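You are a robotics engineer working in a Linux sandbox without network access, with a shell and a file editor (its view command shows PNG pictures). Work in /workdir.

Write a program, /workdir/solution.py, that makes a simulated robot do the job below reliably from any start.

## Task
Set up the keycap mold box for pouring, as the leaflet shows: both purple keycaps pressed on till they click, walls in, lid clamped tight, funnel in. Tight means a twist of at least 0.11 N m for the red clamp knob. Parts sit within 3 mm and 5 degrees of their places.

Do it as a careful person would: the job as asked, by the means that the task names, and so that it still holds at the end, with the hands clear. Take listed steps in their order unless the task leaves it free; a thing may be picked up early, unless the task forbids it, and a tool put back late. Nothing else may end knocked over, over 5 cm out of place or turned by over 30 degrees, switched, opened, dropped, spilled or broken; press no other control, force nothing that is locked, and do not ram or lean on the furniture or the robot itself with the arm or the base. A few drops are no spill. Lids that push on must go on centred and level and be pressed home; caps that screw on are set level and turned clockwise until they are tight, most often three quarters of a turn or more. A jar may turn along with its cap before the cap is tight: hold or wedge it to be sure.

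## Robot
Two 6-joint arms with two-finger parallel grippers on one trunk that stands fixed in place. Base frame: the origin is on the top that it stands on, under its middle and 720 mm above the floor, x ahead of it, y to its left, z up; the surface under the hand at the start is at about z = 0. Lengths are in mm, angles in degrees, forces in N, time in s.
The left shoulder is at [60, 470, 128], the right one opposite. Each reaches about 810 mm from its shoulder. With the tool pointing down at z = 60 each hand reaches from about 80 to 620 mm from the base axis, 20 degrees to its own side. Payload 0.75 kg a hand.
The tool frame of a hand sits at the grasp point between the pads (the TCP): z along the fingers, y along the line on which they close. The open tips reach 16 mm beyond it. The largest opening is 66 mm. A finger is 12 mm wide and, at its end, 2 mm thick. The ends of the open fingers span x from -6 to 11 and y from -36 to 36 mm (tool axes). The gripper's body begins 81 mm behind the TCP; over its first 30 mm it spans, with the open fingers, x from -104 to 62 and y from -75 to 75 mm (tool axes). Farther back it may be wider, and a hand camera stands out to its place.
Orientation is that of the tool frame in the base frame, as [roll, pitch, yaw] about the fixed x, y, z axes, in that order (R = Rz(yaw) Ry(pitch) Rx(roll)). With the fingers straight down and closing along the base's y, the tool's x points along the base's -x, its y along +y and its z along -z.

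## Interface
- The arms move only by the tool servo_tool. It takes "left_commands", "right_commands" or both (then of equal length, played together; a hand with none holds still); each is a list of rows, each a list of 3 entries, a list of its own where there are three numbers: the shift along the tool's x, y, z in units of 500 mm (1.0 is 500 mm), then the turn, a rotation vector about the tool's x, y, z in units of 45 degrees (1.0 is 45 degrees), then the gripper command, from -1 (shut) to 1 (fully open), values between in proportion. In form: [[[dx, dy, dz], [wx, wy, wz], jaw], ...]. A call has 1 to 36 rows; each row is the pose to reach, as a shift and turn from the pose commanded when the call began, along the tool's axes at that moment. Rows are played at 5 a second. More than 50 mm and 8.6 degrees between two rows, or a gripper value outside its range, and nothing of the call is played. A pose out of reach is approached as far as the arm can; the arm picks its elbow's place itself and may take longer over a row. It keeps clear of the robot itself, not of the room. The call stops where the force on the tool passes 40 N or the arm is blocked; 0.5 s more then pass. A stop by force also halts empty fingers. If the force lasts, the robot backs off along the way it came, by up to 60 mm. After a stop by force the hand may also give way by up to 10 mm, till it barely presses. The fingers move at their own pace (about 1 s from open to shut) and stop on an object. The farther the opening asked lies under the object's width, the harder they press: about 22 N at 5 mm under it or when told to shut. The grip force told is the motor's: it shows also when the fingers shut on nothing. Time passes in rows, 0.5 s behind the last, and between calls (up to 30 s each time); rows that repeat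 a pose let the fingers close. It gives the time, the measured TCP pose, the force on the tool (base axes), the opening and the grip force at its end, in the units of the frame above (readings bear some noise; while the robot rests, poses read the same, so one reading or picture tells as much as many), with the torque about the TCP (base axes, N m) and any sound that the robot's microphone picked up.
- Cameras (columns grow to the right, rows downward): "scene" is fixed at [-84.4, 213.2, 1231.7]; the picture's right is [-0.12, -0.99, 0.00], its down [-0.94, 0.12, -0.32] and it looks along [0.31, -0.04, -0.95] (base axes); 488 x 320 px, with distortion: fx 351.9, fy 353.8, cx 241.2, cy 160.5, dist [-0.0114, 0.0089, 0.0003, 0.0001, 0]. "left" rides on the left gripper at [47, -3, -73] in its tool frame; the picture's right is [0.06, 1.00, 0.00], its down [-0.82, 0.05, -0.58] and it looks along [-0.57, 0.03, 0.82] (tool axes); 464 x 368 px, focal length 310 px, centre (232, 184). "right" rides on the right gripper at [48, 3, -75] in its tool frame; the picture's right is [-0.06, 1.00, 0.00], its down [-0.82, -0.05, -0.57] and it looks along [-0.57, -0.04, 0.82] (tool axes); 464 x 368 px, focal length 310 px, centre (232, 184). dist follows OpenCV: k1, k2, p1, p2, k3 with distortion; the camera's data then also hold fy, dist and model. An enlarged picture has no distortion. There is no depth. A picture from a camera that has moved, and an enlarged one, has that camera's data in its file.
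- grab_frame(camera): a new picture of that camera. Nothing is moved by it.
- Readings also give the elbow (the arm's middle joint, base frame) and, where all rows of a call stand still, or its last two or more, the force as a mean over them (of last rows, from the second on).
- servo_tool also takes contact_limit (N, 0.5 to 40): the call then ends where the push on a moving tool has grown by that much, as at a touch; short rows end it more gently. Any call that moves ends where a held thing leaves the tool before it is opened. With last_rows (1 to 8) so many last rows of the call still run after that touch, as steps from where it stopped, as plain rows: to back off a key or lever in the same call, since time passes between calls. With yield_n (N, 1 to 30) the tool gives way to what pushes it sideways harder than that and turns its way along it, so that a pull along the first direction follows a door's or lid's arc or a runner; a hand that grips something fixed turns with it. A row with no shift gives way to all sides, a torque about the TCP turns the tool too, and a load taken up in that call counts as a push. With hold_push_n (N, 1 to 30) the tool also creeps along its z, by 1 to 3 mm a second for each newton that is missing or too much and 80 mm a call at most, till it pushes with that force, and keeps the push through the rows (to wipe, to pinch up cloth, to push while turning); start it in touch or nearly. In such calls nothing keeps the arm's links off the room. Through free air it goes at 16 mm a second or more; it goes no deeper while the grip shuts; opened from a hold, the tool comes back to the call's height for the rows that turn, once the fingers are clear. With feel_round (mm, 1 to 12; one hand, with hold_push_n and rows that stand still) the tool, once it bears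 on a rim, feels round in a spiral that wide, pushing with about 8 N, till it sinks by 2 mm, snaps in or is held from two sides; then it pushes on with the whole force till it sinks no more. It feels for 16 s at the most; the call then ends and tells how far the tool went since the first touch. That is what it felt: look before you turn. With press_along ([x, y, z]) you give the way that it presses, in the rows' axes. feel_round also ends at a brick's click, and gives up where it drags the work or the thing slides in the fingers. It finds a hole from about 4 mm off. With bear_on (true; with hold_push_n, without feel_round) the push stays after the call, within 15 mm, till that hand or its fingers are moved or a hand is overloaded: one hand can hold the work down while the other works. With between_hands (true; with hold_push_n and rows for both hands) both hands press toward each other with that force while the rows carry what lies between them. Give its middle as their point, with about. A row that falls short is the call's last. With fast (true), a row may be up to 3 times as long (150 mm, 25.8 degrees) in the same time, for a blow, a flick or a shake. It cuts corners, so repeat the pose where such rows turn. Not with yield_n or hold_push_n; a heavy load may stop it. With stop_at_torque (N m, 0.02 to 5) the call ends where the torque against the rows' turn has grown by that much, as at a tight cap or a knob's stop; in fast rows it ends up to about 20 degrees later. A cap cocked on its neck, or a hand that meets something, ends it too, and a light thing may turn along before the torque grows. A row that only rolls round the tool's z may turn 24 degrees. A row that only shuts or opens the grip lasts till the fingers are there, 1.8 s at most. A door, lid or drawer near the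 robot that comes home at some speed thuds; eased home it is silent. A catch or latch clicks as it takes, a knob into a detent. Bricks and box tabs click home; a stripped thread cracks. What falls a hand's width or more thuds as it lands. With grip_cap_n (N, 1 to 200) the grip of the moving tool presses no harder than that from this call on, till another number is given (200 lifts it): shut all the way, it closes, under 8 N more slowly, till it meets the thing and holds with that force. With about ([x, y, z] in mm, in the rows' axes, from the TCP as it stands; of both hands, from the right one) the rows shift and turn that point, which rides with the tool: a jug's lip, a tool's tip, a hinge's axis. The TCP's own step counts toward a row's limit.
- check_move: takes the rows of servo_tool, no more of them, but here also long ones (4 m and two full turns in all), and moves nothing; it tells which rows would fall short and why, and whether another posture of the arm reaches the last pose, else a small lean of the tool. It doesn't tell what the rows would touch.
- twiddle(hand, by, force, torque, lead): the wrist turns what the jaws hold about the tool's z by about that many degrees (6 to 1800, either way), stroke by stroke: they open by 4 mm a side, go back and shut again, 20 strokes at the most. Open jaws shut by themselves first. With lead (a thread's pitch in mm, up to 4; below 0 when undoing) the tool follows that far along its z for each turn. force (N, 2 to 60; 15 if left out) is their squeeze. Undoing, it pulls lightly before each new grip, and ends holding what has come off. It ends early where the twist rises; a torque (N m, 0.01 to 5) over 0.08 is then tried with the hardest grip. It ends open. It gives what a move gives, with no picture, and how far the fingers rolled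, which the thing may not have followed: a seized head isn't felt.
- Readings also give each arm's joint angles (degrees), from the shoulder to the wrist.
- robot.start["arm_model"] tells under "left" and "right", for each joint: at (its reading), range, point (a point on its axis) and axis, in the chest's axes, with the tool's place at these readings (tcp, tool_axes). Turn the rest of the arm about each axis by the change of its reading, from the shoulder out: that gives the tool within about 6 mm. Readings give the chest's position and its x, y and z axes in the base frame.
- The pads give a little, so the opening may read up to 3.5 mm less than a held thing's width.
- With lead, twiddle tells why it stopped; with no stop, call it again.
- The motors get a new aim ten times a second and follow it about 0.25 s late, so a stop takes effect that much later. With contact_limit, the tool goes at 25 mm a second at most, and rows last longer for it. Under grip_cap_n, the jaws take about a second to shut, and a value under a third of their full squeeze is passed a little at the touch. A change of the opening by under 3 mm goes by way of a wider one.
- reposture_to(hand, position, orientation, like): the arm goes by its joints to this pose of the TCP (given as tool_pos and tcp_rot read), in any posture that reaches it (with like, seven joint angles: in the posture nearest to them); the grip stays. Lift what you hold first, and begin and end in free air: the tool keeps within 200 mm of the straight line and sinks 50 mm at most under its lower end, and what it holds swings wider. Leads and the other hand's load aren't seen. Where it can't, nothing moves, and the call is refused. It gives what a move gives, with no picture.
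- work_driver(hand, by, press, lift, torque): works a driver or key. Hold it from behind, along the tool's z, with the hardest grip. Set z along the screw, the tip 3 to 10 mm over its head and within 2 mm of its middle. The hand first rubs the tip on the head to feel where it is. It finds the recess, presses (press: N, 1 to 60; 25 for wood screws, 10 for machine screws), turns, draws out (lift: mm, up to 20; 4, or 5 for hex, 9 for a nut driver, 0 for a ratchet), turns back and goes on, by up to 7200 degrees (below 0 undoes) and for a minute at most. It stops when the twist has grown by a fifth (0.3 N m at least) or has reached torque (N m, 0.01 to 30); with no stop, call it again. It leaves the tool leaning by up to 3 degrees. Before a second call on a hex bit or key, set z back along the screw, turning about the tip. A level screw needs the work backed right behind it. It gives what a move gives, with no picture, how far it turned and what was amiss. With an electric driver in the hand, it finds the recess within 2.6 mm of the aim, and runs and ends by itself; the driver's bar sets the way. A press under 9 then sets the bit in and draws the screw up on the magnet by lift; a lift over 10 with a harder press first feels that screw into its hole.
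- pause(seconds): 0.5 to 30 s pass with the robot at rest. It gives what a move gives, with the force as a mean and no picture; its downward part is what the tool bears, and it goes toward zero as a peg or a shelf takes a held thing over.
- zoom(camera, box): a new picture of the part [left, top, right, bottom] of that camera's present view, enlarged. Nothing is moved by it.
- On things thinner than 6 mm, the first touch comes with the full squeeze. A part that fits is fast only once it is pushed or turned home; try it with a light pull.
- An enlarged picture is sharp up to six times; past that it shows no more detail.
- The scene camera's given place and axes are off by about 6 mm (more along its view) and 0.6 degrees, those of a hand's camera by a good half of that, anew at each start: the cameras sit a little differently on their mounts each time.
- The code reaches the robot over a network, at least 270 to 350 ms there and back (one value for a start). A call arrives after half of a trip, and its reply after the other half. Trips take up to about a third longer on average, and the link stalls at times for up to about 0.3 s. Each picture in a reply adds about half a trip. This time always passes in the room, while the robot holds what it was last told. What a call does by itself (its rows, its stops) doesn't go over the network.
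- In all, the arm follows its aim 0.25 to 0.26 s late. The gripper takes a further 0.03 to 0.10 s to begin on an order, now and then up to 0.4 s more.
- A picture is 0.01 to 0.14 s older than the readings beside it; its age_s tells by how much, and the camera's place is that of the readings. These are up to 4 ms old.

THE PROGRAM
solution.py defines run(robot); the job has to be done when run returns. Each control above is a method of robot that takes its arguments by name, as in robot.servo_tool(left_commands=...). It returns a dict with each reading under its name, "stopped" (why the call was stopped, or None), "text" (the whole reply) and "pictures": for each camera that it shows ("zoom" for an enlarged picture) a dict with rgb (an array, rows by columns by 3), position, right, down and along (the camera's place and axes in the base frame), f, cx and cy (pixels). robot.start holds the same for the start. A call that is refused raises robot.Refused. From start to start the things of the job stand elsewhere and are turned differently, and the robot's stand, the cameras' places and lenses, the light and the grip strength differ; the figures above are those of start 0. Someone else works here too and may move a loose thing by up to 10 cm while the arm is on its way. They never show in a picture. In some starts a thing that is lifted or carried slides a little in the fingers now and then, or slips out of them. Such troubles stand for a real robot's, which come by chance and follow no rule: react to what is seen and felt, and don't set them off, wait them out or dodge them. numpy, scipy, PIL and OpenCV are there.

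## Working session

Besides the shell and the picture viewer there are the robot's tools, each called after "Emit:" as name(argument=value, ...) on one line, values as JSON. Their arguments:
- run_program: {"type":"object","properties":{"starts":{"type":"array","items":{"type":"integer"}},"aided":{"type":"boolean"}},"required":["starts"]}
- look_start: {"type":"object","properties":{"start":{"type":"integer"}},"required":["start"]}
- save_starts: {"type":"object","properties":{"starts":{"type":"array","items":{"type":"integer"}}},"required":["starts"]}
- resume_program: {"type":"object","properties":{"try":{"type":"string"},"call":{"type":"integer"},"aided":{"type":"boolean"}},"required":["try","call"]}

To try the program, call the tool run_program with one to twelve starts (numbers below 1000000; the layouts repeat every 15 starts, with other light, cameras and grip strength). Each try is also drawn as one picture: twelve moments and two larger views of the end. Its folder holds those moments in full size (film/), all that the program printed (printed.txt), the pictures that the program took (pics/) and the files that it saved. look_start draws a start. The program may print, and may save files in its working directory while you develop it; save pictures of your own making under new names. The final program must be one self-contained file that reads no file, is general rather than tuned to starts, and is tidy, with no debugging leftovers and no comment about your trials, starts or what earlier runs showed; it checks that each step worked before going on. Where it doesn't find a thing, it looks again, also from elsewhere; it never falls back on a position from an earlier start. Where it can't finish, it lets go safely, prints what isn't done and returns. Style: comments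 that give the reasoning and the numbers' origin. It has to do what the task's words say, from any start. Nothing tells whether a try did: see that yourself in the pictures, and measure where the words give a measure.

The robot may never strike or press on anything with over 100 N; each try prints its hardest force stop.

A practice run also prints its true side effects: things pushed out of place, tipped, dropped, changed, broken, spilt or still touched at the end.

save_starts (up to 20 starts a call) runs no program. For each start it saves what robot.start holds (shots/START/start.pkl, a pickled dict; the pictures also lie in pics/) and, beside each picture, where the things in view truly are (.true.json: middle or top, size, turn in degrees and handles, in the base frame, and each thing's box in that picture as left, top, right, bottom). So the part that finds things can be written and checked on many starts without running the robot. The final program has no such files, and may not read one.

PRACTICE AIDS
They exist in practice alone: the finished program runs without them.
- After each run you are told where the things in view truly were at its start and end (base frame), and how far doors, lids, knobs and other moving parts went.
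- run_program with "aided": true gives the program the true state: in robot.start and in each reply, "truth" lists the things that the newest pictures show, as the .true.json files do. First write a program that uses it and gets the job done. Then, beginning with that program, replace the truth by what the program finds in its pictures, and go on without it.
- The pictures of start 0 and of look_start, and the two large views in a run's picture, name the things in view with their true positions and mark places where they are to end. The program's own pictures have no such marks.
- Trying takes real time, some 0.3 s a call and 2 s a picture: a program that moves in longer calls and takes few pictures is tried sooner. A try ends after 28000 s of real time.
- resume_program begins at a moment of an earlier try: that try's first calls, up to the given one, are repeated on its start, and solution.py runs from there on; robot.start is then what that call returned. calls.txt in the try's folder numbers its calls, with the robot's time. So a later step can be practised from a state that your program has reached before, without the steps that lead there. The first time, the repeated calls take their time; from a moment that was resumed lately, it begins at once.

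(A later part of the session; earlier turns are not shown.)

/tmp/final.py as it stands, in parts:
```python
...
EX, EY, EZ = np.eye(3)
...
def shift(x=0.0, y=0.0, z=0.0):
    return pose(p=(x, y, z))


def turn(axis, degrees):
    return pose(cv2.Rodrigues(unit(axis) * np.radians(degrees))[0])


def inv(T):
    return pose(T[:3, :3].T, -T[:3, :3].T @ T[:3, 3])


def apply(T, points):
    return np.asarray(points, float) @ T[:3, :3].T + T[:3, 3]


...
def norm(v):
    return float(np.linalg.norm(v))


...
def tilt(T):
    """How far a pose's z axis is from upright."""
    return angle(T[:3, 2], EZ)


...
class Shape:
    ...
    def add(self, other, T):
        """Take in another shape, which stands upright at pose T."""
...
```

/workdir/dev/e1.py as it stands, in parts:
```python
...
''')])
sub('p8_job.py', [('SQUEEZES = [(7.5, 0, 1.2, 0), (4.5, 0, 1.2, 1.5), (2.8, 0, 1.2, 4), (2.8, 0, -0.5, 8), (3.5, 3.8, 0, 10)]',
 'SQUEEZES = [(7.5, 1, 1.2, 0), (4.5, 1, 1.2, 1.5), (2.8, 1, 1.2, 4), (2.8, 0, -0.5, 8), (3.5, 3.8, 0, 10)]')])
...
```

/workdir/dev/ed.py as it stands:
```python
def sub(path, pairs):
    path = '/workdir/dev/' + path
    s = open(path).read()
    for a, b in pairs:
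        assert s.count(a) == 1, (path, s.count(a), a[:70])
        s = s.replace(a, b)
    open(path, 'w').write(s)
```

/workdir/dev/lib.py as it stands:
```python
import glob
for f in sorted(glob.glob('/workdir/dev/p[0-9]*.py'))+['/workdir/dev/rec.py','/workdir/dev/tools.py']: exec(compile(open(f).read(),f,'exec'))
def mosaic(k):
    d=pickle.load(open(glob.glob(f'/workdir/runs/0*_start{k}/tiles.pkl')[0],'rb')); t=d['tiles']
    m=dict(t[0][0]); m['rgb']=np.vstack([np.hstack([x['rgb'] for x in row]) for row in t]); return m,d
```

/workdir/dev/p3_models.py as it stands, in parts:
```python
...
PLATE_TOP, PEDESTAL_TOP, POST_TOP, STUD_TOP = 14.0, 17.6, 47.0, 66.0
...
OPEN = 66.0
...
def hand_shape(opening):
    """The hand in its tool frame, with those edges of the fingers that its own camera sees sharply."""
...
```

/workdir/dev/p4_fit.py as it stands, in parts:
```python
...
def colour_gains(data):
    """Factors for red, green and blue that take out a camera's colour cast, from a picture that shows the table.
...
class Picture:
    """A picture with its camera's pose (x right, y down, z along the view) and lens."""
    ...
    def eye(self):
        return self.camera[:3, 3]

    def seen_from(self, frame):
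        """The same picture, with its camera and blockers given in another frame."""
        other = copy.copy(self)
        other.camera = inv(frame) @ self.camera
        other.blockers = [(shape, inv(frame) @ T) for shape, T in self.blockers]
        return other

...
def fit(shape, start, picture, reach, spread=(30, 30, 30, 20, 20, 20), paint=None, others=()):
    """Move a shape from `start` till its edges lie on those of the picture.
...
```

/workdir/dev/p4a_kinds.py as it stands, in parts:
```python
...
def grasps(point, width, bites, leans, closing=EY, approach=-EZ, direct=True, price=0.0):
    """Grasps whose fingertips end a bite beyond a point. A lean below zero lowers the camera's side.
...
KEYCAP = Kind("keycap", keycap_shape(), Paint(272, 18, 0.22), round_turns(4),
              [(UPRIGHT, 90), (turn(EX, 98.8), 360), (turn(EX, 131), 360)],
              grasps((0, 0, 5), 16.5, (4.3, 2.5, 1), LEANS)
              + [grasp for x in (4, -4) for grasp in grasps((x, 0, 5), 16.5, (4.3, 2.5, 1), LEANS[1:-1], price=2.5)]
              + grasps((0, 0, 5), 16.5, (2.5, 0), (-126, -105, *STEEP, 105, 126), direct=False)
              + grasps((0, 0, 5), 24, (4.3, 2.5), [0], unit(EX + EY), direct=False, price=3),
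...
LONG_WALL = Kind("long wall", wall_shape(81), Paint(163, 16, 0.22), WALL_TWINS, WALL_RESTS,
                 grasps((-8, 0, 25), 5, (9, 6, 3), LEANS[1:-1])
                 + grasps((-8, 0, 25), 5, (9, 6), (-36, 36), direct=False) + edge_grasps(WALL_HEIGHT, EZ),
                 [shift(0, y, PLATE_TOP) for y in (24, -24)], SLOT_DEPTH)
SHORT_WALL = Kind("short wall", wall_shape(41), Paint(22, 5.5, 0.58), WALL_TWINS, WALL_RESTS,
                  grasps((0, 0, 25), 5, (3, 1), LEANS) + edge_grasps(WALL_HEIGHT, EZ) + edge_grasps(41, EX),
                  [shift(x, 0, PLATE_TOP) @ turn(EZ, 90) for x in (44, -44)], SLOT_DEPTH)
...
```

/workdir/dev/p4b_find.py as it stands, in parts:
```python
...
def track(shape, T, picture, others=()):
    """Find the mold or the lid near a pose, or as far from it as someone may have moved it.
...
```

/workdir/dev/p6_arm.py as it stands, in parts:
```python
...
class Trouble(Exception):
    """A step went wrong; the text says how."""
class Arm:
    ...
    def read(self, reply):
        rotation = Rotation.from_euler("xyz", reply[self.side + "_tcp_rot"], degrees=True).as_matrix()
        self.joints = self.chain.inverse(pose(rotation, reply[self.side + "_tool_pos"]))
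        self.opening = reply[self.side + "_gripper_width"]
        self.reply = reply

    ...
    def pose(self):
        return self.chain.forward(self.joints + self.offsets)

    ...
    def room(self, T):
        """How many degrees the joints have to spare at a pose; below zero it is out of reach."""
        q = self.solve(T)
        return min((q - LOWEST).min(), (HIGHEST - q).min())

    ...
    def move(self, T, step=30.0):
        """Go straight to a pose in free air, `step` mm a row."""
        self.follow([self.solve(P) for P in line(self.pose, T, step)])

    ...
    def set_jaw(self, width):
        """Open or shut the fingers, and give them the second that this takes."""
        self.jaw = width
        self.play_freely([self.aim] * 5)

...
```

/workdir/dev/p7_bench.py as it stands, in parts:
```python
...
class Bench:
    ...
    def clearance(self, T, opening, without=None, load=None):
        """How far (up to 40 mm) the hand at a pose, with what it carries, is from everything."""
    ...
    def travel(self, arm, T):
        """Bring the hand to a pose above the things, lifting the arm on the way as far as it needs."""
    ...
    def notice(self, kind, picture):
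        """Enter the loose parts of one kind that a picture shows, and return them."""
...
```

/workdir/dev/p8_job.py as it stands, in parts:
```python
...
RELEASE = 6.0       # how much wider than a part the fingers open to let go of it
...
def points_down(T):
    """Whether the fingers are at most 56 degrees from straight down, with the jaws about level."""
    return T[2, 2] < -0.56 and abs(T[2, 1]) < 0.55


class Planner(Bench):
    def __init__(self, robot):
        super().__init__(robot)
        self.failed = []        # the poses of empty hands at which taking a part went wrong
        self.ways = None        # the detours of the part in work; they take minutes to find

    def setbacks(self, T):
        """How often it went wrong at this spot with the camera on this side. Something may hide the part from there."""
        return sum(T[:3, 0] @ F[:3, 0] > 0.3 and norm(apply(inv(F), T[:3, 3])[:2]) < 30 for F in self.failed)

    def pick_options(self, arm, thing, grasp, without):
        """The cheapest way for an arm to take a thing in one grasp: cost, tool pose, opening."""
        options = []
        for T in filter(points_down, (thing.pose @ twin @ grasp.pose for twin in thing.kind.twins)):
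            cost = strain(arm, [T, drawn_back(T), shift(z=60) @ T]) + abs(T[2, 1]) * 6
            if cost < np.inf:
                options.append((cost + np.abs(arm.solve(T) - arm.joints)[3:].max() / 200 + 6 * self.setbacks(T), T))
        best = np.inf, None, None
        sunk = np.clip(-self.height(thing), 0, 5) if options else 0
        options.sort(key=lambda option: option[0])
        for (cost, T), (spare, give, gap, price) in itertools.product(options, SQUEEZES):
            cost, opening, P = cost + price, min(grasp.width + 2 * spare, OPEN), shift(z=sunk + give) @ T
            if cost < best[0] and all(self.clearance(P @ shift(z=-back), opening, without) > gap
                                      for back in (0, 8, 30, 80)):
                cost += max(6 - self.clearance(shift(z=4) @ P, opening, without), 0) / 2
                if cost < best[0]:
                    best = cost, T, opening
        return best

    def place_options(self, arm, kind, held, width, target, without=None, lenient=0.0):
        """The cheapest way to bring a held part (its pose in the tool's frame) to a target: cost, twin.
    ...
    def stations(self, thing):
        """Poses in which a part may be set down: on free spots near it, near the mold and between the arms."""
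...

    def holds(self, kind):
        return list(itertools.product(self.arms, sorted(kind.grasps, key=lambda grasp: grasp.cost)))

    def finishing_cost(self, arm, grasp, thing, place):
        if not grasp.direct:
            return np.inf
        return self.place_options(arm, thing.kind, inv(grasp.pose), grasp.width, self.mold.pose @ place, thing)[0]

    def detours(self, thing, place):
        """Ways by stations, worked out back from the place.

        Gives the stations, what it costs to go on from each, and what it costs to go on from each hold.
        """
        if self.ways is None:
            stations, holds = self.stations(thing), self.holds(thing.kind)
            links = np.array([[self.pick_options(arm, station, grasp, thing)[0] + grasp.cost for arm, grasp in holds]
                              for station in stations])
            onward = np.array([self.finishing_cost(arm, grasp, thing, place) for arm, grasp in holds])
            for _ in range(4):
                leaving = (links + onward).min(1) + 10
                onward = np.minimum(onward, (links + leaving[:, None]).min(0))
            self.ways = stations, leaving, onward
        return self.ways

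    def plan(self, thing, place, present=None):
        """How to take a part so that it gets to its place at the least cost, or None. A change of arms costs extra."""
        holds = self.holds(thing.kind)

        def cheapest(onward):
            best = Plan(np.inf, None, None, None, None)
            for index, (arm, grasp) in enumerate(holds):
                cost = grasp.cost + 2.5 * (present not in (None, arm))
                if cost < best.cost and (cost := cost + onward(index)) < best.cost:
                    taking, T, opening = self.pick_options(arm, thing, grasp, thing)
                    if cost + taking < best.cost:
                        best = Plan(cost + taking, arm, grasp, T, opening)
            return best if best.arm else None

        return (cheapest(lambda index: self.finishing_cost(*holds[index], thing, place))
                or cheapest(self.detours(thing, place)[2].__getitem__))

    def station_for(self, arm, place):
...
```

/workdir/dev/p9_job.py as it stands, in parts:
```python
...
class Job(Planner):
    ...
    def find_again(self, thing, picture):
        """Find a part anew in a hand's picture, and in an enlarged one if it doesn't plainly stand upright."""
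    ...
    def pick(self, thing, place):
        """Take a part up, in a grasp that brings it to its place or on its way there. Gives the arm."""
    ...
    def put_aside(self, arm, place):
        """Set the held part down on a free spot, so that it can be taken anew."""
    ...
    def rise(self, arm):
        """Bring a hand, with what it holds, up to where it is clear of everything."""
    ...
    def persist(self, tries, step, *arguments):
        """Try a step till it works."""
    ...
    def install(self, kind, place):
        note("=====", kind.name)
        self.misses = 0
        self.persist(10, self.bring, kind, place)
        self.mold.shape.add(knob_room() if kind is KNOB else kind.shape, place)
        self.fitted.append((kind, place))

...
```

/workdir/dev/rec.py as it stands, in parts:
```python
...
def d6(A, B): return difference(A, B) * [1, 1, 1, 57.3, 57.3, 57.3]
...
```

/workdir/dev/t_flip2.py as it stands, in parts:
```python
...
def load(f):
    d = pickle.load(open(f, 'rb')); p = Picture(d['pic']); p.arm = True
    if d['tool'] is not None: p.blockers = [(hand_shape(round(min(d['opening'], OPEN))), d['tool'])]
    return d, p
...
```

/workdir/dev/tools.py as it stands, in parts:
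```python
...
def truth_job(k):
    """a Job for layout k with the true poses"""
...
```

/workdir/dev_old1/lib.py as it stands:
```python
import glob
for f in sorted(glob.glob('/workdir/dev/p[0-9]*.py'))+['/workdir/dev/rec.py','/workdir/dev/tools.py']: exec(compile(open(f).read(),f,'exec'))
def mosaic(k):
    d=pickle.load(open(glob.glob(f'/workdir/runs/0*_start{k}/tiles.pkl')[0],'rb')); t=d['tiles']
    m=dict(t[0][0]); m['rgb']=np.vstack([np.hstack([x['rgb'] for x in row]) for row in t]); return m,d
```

```bash
cd /workdir; python3 - <<'EOF'
import cv2, numpy as np
r='runs/037_start5010/pics/'
ims=[]
for n in ['166_left','170_left','186_left','189_left','210_left','231_left','248_left','251_left','252_zoom','273_zoom','311_left','314_left']:
    im=cv2.resize(cv2.imread(r+n+'.png'),(348,276)); cv2.putText(im,n,(4,20),0,.6,(0,0,255),2); ims.append(im)
cv2.imwrite('pics/sheet.png',np.vstack([np.hstack(ims[i:i+4]) for i in range(0,12,4)]))
EOF
```

```text
(no output)
```

View /workdir/pics/sheet.png

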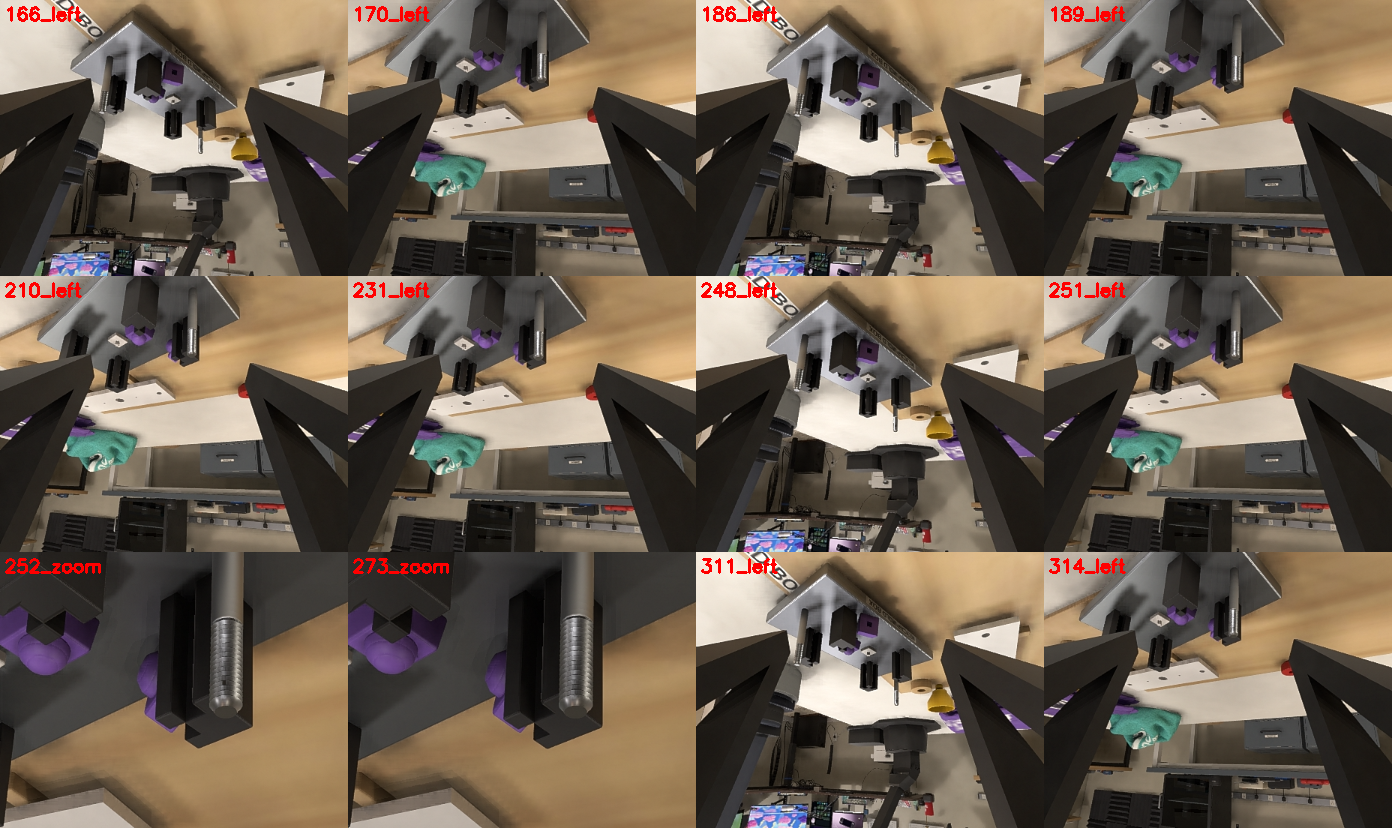

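```bash
cd /workdir/dev; cat > t_5010.py <<'EOF'
exec(open('/workdir/dev/lib.py').read())
import json
os.chdir('/tmp/m1')
def note(*a): print(*[round(float(x), 2) if isinstance(x, float) else x for x in a])
def show(*a): pass
run = '/workdir/runs/037_start5010/pics/'
def data(n):
    j = json.load(open(run + n + '.json')); j['rgb'] = cv2.imread(run + n + '.png')[:, :, ::-1]; return j
J = truth_job(0); arm = J.arms[0]
J.loose = [t for t in J.loose if t.kind is not KEYCAP]
gains = colour_gains(data('000_left'))
def pic(n, like=None):
    p = Picture(data(n), None if like is None else like.camera, gains); p.arm = arm
    p.blockers = [(hand_shape(66), p.camera @ inv(arm.given_mount))]
    if like is None:
        f = track(J.mold.shape, J.mold.pose, p); f = fit(J.mold.shape, f.pose, p, 2); print('mold', f.score, d6(f.pose, J.mold.pose))
        p = p.seen_from(f.pose @ inv(J.mold.pose))
    return p
def describe(t): return f'score {t.score:.2f} tilt {tilt(t.pose):.0f} axis {t.pose[:3, 2]} mid {t.middle}'
def plan(t):
    t0 = time.time(); pl = J.plan(t, KEYCAP.places[1], arm)
    print('PLAN', None if pl is None else (round(pl.cost, 1), pl.arm.side, pl.grasp.width, 'along in part', pl.grasp.pose[:3, 2], 'tool z', pl.pick[:3, 2], 'x', pl.pick[:3, 0], pl.opening), round(time.time() - t0))
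thing = None
for a, b in (('163_left', '164_zoom'), ('166_left', '167_zoom')):
    p = pic(a); z = pic(b, p); arm.look_at = lambda *x: z
    if thing is None:
        k = [pl for pl in KEYCAP.places if norm(apply(J.mold.pose, pl[:3, 3])[:2] - (185, 53)) < 8][0]
        J.mold.shape.add(KEYCAP.shape, k); J.fitted.append((KEYCAP, k))
        thing = J.notice(KEYCAP, p)[0]
    thing = J.find_again(thing, p); print(a, describe(thing)); plan(thing)
EOF
OMP_NUM_THREADS=1 python3 t_5010.py
```

```text
mold 0.8160654362416108 [-2.03 -3.11  0.17 -0.7  -0.12  1.14]
  free 0.73 173 [ 0.01 -0.1   1.07 -0.89 -0.74 -0.04] tilt 100.45 z 31.64
  level 19.5 0.71 [ 0.19 -0.36 -2.32 -2.58 -0.   -1.7 ] z 28.26
  free 0.77 173 [-0.21  0.46  1.03  4.42  0.71  0.85] tilt 100.41 z 29.28
  level 19.5 0.71 [-0.03  0.02  0.01  0.65 -0.35 -0.85] z 28.26
  earlier 0.71 98.83 new 0.71 98.83
163_left score 0.71 tilt 99 axis [-0.78 -0.61 -0.15] mid [214.7   70.43  27.12]
PLAN None 53
mold 0.7469287469287468 [-1.17  1.94 -3.58  0.46 -0.2   0.76]
  free 0.94 200 [-0.1  -0.15 -0.13 -0.06  0.2   0.15] tilt 97.22 z 28.3
  level 19.5 0.83 [-0.09 -0.02  0.01 -0.11 -1.72  0.43] z 28.44
  free 0.93 202 [-0.98 -2.29  0.13  0.03  1.91 -1.77] tilt 97.32 z 28.38
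  level 19.5 0.83 [-1.03 -2.27  0.18 -0.    0.11 -1.5 ] z 28.44
  earlier 0.83 98.74 new 0.83 98.74
166_left score 0.83 tilt 99 axis [-0.79 -0.59 -0.15] mid [213.54  68.31  27.32]
PLAN None 1
```

```bash
cd /workdir/dev; python3 - <<'EOF'
from ed import sub
sub('p8_job.py', [('''class Planner(Bench):
''', '''def rough_grasps(thing):
    """Grasps from above and all round, however a part lies. It turns in the fingers the less, the narrower they are."""
    ways = np.array([apply(turn(EZ, yaw), EY) for yaw in range(360)])
    reach = (thing.corners - thing.middle) @ ways.T
    widths, points = np.ptp(reach, axis=0), thing.middle + ways * (reach.max(0) + reach.min(0))[:, None] / 2
    return [grasp._replace(pose=inv(thing.pose) @ grasp.pose)
            for yaw in range(widths.argmin() % 15, 360, 15) if widths[yaw] < OPEN - RELEASE
            for grasp in grasps(points[yaw], widths[yaw], (4, 1.5), (-24, 0, 24), ways[yaw],
                                direct=False, price=widths[yaw])]


class Planner(Bench):
'''),
('''    def pick_options(self, arm, thing, grasp, without):
        """The cheapest way for an arm to take a thing in one grasp: cost, tool pose, opening."""
        options = []
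        for T in filter(points_down, (thing.pose @ twin @ grasp.pose for twin in thing.kind.twins)):
''', '''    def pick_options(self, arm, thing, grasp, without, twins=None):
        """The cheapest way for an arm to take a thing in one grasp: cost, tool pose, opening."""
        options = []
        for T in filter(points_down, (thing.pose @ twin @ grasp.pose for twin in twins or thing.kind.twins)):
'''),
('''    def holds(self, kind):
        return list(itertools.product(self.arms, sorted(kind.grasps, key=lambda grasp: grasp.cost)))
''', '''    def holds(self, choice):
        return list(itertools.product(self.arms, sorted(choice, key=lambda grasp: grasp.cost)))
'''),
('self.stations(thing), self.holds(thing.kind)', 'self.stations(thing), self.holds(thing.kind.grasps)'),
('''        holds = self.holds(thing.kind)

        def cheapest(onward):
''', '''        def cheapest(holds, onward, twins=None):
'''),
('self.pick_options(arm, thing, grasp, thing)\n                    if cost + taking', 'self.pick_options(arm, thing, grasp, thing, twins)\n                    if cost + taking'),
('''        return (cheapest(lambda index: self.finishing_cost(*holds[index], thing, place))
                or cheapest(self.detours(thing, place)[2].__getitem__))
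''', '''        proper = self.holds(thing.kind.grasps)
        plan = (cheapest(proper, lambda index: self.finishing_cost(*proper[index], thing, place))
                or cheapest(proper, self.detours(thing, place)[2].__getitem__))
        if plan is None or self.setbacks(plan.pick) > 1:    # it is hemmed in, and has to be lifted to a free spot
            note("  rough", plan is None)
            return cheapest(self.holds(rough_grasps(thing)), lambda index: 0, [np.eye(4)]) or plan
        return plan
''')])
EOF
OMP_NUM_THREADS=1 python3 t_5010.py | grep -v "free\|level"; cat exp_common.py | head -40; grep -l KEYCAP exp*.py
```

```text
mold 0.8160654362416108 [-2.03 -3.11  0.17 -0.7  -0.12  1.14]
  earlier 0.71 98.83 new 0.71 98.83
163_left score 0.71 tilt 99 axis [-0.78 -0.61 -0.15] mid [214.7   70.43  27.12]
  rough True
PLAN (np.float64(20.4), 'left', np.float64(15.997184142013271), 'along in part', array([ 0.  , -0.99,  0.15]), 'tool z', array([-0., -0., -1.]), 'x', array([-0.62,  0.79, -0.  ]), np.float64(30.99718414201327)) 49
mold 0.7469287469287468 [-1.17  1.94 -3.58  0.46 -0.2   0.76]
  earlier 0.83 98.74 new 0.83 98.74
166_left score 0.83 tilt 99 axis [-0.79 -0.59 -0.15] mid [213.54  68.31  27.32]
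  rough True
PLAN (np.float64(21.3), 'left', np.float64(16.00109091686872), 'along in part', array([-0.41, -0.9 ,  0.14]), 'tool z', array([-0.24,  0.32, -0.91]), 'x', array([-0.55,  0.73,  0.41]), np.float64(31.00109091686872)) 2
import numpy as np, pickle, time
from PIL import Image
from scipy.spatial.transform import Rotation as Rot
LOG=[]
def log(tag,r,**kw):
    d={k:v for k,v in r.items() if k!='pictures'}; d['tag']=tag; d.update(kw); LOG.append(d)
def dump(): pickle.dump(LOG,open('log.pkl','wb'))
def eul(e): return Rot.from_euler('xyz',e,degrees=True).as_matrix()
def mosaic(robot,cam,box,nx,ny,name):
    x0,y0,x1,y1=box; w=(x1-x0)/nx; h=(y1-y0)/ny; rows=[]; first=None
    for j in range(ny):
        row=[]
        for i in range(nx):
            r=robot.zoom(camera=cam,box=[x0+i*w,y0+j*h,x0+(i+1)*w,y0+(j+1)*h]); p=r['pictures']['zoom']; row.append(p['rgb'])
            if first is None: first=dict(p)
        rows.append(np.hstack(row))
    first['rgb']=np.vstack(rows); first['truth']=r.get('truth')
    Image.fromarray(first['rgb']).save(name+'.png'); pickle.dump(first,open(name+'.pkl','wb'))
class Arm:
    def __init__(s,robot,h):
        s.robot=robot; s.h=h; s.jaw=1.0; s.read(robot.start); s.p=s.mp.copy(); s.R=s.mR.copy()
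    def read(s,r):
        s.r=r; s.mp=np.array(r[s.h+'_tool_pos']); s.mR=eul(r[s.h+'_tcp_rot']); s.q=np.array(r[s.h+'_joint angles']); s.F=np.array(r[s.h+'_wrist_force']); s.w=r[s.h+'_gripper_width']
    def repo(s,p,e):
        r=s.robot.reposture_to(hand=s.h,position=list(map(float,p)),orientation=list(map(float,e))); s.p=np.array(p,float); s.R=eul(e); s.read(r); log('repo',r,cp=s.p.copy(),cR=s.R.copy()); return r
    def rows(s,poses,tag='',**kw):
        rows=[]
        for P in poses:
            p,R=P[:2]
            if len(P)>2: s.jaw=P[2]
            rows.append([(s.R.T@(p-s.p)/500).tolist(),(Rot.from_matrix(s.R.T@R).as_rotvec(degrees=True)/45).tolist(),float(s.jaw)])
        r=s.robot.servo_tool(**{s.h+'_commands':rows},**kw)
        s.p=np.array(poses[-1][0],float); s.R=poses[-1][1].copy(); s.read(r); log(tag,r,cp=s.p.copy(),cR=s.R.copy()); return r
    def go(s,p,R=None,step=30,rstep=7,hold=0,jaw=None,tag='go',**kw):
        p=np.array(p,float); R=s.R if R is None else R
        if jaw is not None: s.jaw=jaw
        rv=Rot.from_matrix(s.R.T@R).as_rotvec()
        n=int(max(1,np.ceil(np.linalg.norm(p-s.p)/step),np.ceil(np.degrees(np.linalg.norm(rv))/rstep)))
        poses=[(s.p+(p-s.p)*i/n, s.R@Rot.from_rotvec(rv*i/n).as_matrix()) for i in range(1,n+1)]+[(p,R)]*hold
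        for i in range(0,len(poses),36): r=s.rows(poses[i:i+36],tag,**kw)
exp11.py
exp8.py
```

```bash
cd /workdir/dev; cat exp8.py; cat build.sh; grep -h "left the tool\|slipped" ../runs/0{22,24,26,28,35,37}_*/printed.txt | wc -l; ls -d ../runs/0{22,24,26,28,35,37}_* | wc -l; for r in ../runs/0{21,22,23,24,25,26,28}_*; do awk '/=====/{k=$3" "$4} /TROUBLE/{print k, "|", $3,$4,$5,$6,$7,$8,$9}' $r/notes.txt; done | sort | uniq -c | sort -rn | head -20
```

```text
def run(robot):
    robot = Rec(robot); ROBOT.append(robot)
    try: work(robot)
    finally: keep('log', LOG)
def work(robot):
    J = Job(robot)
    for A in J.arms: A.find_mount(robot.start['pictures'][A.side])
    P = J.survey(); show(P, [t.solid for t in J.things()[1:]], 'scene')
    before = J.mold.pose.copy()
    note('cal', J.calibrate(J.arms[0]))
    d = (J.mold.pose - before)[:2, 3]
    for t in [J.leaflet, J.board] + J.loose: t.pose = shift(*d) @ t.pose
    J.arms = J.arms[:1]
    for kind in KINDS:
        for place in kind.places[:1 if kind is KNOB else 2]:
            things = sorted([t for t in J.loose if t.kind is kind], key=lambda t: -t.score)
            try: arm, held, plan = J.pick(things[0], [J.mold.pose @ place])
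            except Trouble as e: note(e); continue
            def inhand(pic):
                T = arm.pose @ held.pose
                f = fit(kind.shape, T, [pic], 3, spread=(3, 3, 3, 3, 3, 3), paint=kind.paint)
                note('inhand', round(f.score, 2), f.count, d6(inv(arm.pose) @ f.pose, held.pose), 'open', arm.opening); held.pose = inv(arm.pose) @ f.pose
            pic = arm.look_at(apply(arm.pose, held.corners)); inhand(pic); show(pic, [(kind.shape, arm.pose @ held.pose)], 'held')
            cost, target = J.place_options(arm, kind, held.pose, plan.grasp.width, [J.mold.pose @ place], kind.entry)
            if target is None: note('no place'); return
            place2 = inv(J.mold.pose) @ target
            J.travel(arm, above(target @ inv(held.pose), target[2, 3]), held.corners)
            for it in range(3):
                pic = arm.look(); hs = (kind.shape, arm.pose @ held.pose)
                f = J.locate(J.mold, pic, 30, [hs]); note('mold', round(f.score, 2), f.count, d6(f.pose, J.mold.pose)); J.mold.pose = f.pose
                if it: inhand(pic); note('miss', d6(inv(J.mold.pose) @ arm.pose @ held.pose, shift(z=kind.entry + 4) @ place2)); show(pic, [J.mold.solid, (kind.shape, arm.pose @ held.pose)], 'hover')
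                T = J.mold.pose @ shift(z=kind.entry + 4) @ place2 @ inv(held.pose)
                if it < 2: arm.approach(T, 18 * J.mold.pose[:3, 2]); note('approach', d6(arm.pose, T))
            rel = lambda: d6(inv(J.mold.pose) @ arm.pose @ held.pose, place2)
            for h in ([kind.entry - 1, kind.entry - 4, kind.entry - 8] + ([kind.entry - 12, kind.entry - 16] if kind is KEYCAP else [5, -4] if kind is not KNOB else [])):
                arm.go_on(J.mold.pose @ shift(z=h) @ place2 @ inv(held.pose), step=2); note('down', h, rel(), arm.reply['left_wrist_force'], arm.opening, [v for k, v in arm.reply.items() if 'sound' in k or 'hear' in k])
                if rel()[2] - h > 6 and kind is not KEYCAP: break
            pic = arm.look(); show(pic, [J.mold.solid, (kind.shape, arm.pose @ held.pose)], 'down')
            if kind is KNOB:
                r = robot.twiddle(hand='left', by=1500, torque=0.2, lead=1.0); arm.read(r); note(r['text'][:200], r['text'][-300:], rel())
            arm.go_on(shift(z=-1) @ arm.pose); arm.set_jaw(plan.grasp.width + 8); arm.move(shift(z=45) @ arm.pose, 10); arm.set_jaw(OPEN)
            pic = arm.look(); f = J.locate(J.mold, pic, 30, [(kind.shape, J.mold.pose @ place)]); note('mold', round(f.score, 2), d6(f.pose, J.mold.pose)); J.mold.pose = f.pose
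            g = fit(kind.shape, f.pose @ place, [pic], 4, paint=kind.paint, spread=(3, 3, 6, 3, 3, 3), others=[J.mold.solid]); note('after', round(g.score, 2), d6(inv(f.pose) @ g.pose, place))
            show(pic, [J.mold.solid, (kind.shape, g.pose)], 'after')
            J.mold.shape.add(kind.shape, place)
            arm.move(shift(z=30) @ arm.pose)
#!/bin/bash
# build.sh extra... : library modules + extras -> solution.py
cd /workdir/dev
python3 - "$@" <<'P'
import sys,glob
parts=[open(f).read().strip('\n') for f in sorted(glob.glob('p[0-9]*.py'))+sys.argv[1:]]
open('/workdir/solution.py','w').write('\n\n\n'.join(parts)+'\n')
P
python3 -m pyflakes /workdir/solution.py 2>/dev/null | head; python3 -c "import ast;ast.parse(open('/workdir/solution.py').read())"
1
70
     23  | no grasp takes the long wall to
     10 short wall | no grasp takes the short wall to
      8 keycap  | no grasp takes the keycap to its
      7 knob  | the mold is not to be seen
      7 keycap  | the keycap isn't where it was 
      6 short wall | the short wall isn't where it was
      4 short wall | the left arm was stopped on its
      3 knob  | there is no room to turn the
      3 keycap  | the left arm was stopped on its
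      3  | the right arm's pictures don't agree 
      2 lid  | the right arm was stopped on its
      2 lid  | something is in the right hand's way
      2 knob  | there is no room for a hand
      2 knob  | the knob wasn't where it had been
      2 knob  | the knob isn't where it was 
      2 knob  | the fingers didn't close on the knob
      1 long wall | the long wall doesn't lie as it
      1 long wall | the long wall doesn't get into its
      1 knob  | the left arm was stopped on its
      1 knob  | the knob doesn't lie as it seemed
```

```bash
cd /workdir/dev; cat > exp13.py <<'EOF'
def work(robot):
    t0 = time.time()
    J = Job(robot); J.persist(3, J.get_ready)
    seed = int(abs(robot.start['pictures']['scene']['position'][0]) * 10); rng = np.random.default_rng(seed)
    class Late(Exception): pass
    find0 = J.find
    def find(kind):
        note("  clock", round(time.time() - t0))
        if time.time() - t0 > 1260: raise Late
        return find0(kind)
    J.find = find
    def holder(): return next((a for a in J.arms if a.load is not None), None)
    def get_direct(kind, place):
        for _ in range(5):
            arm = holder() or J.pick(J.find(kind), place)
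            if arm.grasp.direct and J.place_options(arm, kind, arm.load.pose, arm.grasp.width, J.mold.pose @ place, lenient=1.5)[1] is not None: return arm
            J.put_aside(arm, place)
        raise Trouble("too many stations")
    def drop(kind, place):
        arm = J.persist(4, get_direct, kind, place)
        for _ in range(3000):
            if kind is KEYCAP: p, lean = (rng.uniform(-70, 70), rng.uniform(-32, 32), PLATE_TOP + rng.uniform(12, 35)), rng.uniform(35, 60)
            else: p, lean = (rng.uniform(-60, 60), rng.uniform(-45, 45), 80), rng.uniform(0, 6)
            P = J.mold.pose @ shift(*p) @ turn(EZ, rng.uniform(0, 360)) @ turn(EY, lean * rng.choice([-1, 1]))
            T = P @ inv(arm.load.pose)
            if points_down(T) and arm.room(T) > 2 and arm.room(shift(z=70) @ T) > 2 and all(J.clearance(shift(z=z) @ T, 32, load=arm.load) > 3 for z in (0, 20, 40)): break
        J.rise(arm); J.travel(arm, shift(z=70) @ T); arm.move(T, 10)
        arm.load = None; arm.set_jaw(30); arm.move(shift(z=80) @ T, 15); note("DROPPED", kind.name, np.array(p))
        J.lost = T[:3, 3]; J.tried = [t.middle for t in J.loose if t.kind is kind] * 12
        J.install(kind, place)
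    steps = [(KEYCAP, 0), (KEYCAP, 1), (LONG_WALL, 0), (SHORT_WALL, 0)]
    if seed % 3 == 1: steps = [(LONG_WALL, 0), (SHORT_WALL, 0)]
    if seed % 3 == 2: steps = [(KEYCAP, 0), (SHORT_WALL, 0), (LONG_WALL, 0)]
    for kind, k in steps:
        if time.time() - t0 > 900: break
        try:
            note("===== drop", kind.name); J.tried = []
            drop(kind, kind.places[k]); print(kind.name, "ok;", end=" ")
        except Trouble as e:
            print(kind.name, "FAILED", e, end="; "); break
        except Late:
            print(kind.name, "LATE", end="; "); break
    J.persist(3, J.leave)
EOF
./build.sh rec.py exp13.py; cd /tmp/m1; OMP_NUM_THREADS=1 timeout 75 python3 /workdir/dev/mock.py 0 2>&1 | tail -5; grep -E "=====|DROP|TROUBLE|rough|clock" /tmp/mock0/notes.txt
```

```text
long wall ok; Trying again, as the short wall isn't where it was.
Trying again, as the short wall isn't where it was.
short wall ok; 
time 41
long wall [ 0.  23.9 31. ] short wall [43.9 -0.1 31. ] long wall [ 19.7 -36.3  96.5] short wall [15.8 36.9 96.4] lid [-132.2  -92.6   11. ] funnel [-194.1   -0.4   21. ] keycap [ 148.6 -249.8    0.4] knob [  30.4 -179.4    6.9] keycap [ 124.  -191.8    7.4] knob [190.   -3.8   4. ] 44 ===== drop long wall
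44   clock 17
67 DROPPED long wall [ 19.64 -35.11  80.  ]
67 ===== long wall
71   clock 20
84 TROUBLE the long wall isn't where it was
84   clock 22
88 TROUBLE the long wall isn't where it was
90   clock 22
135 ===== drop short wall
135   clock 27
157 DROPPED short wall [16.33 39.11 80.  ]
157 ===== short wall
161   clock 30
172   rough True
174 TROUBLE the short wall isn't where it was
174   clock 38
176 TROUBLE the short wall isn't where it was
177   clock 38
```

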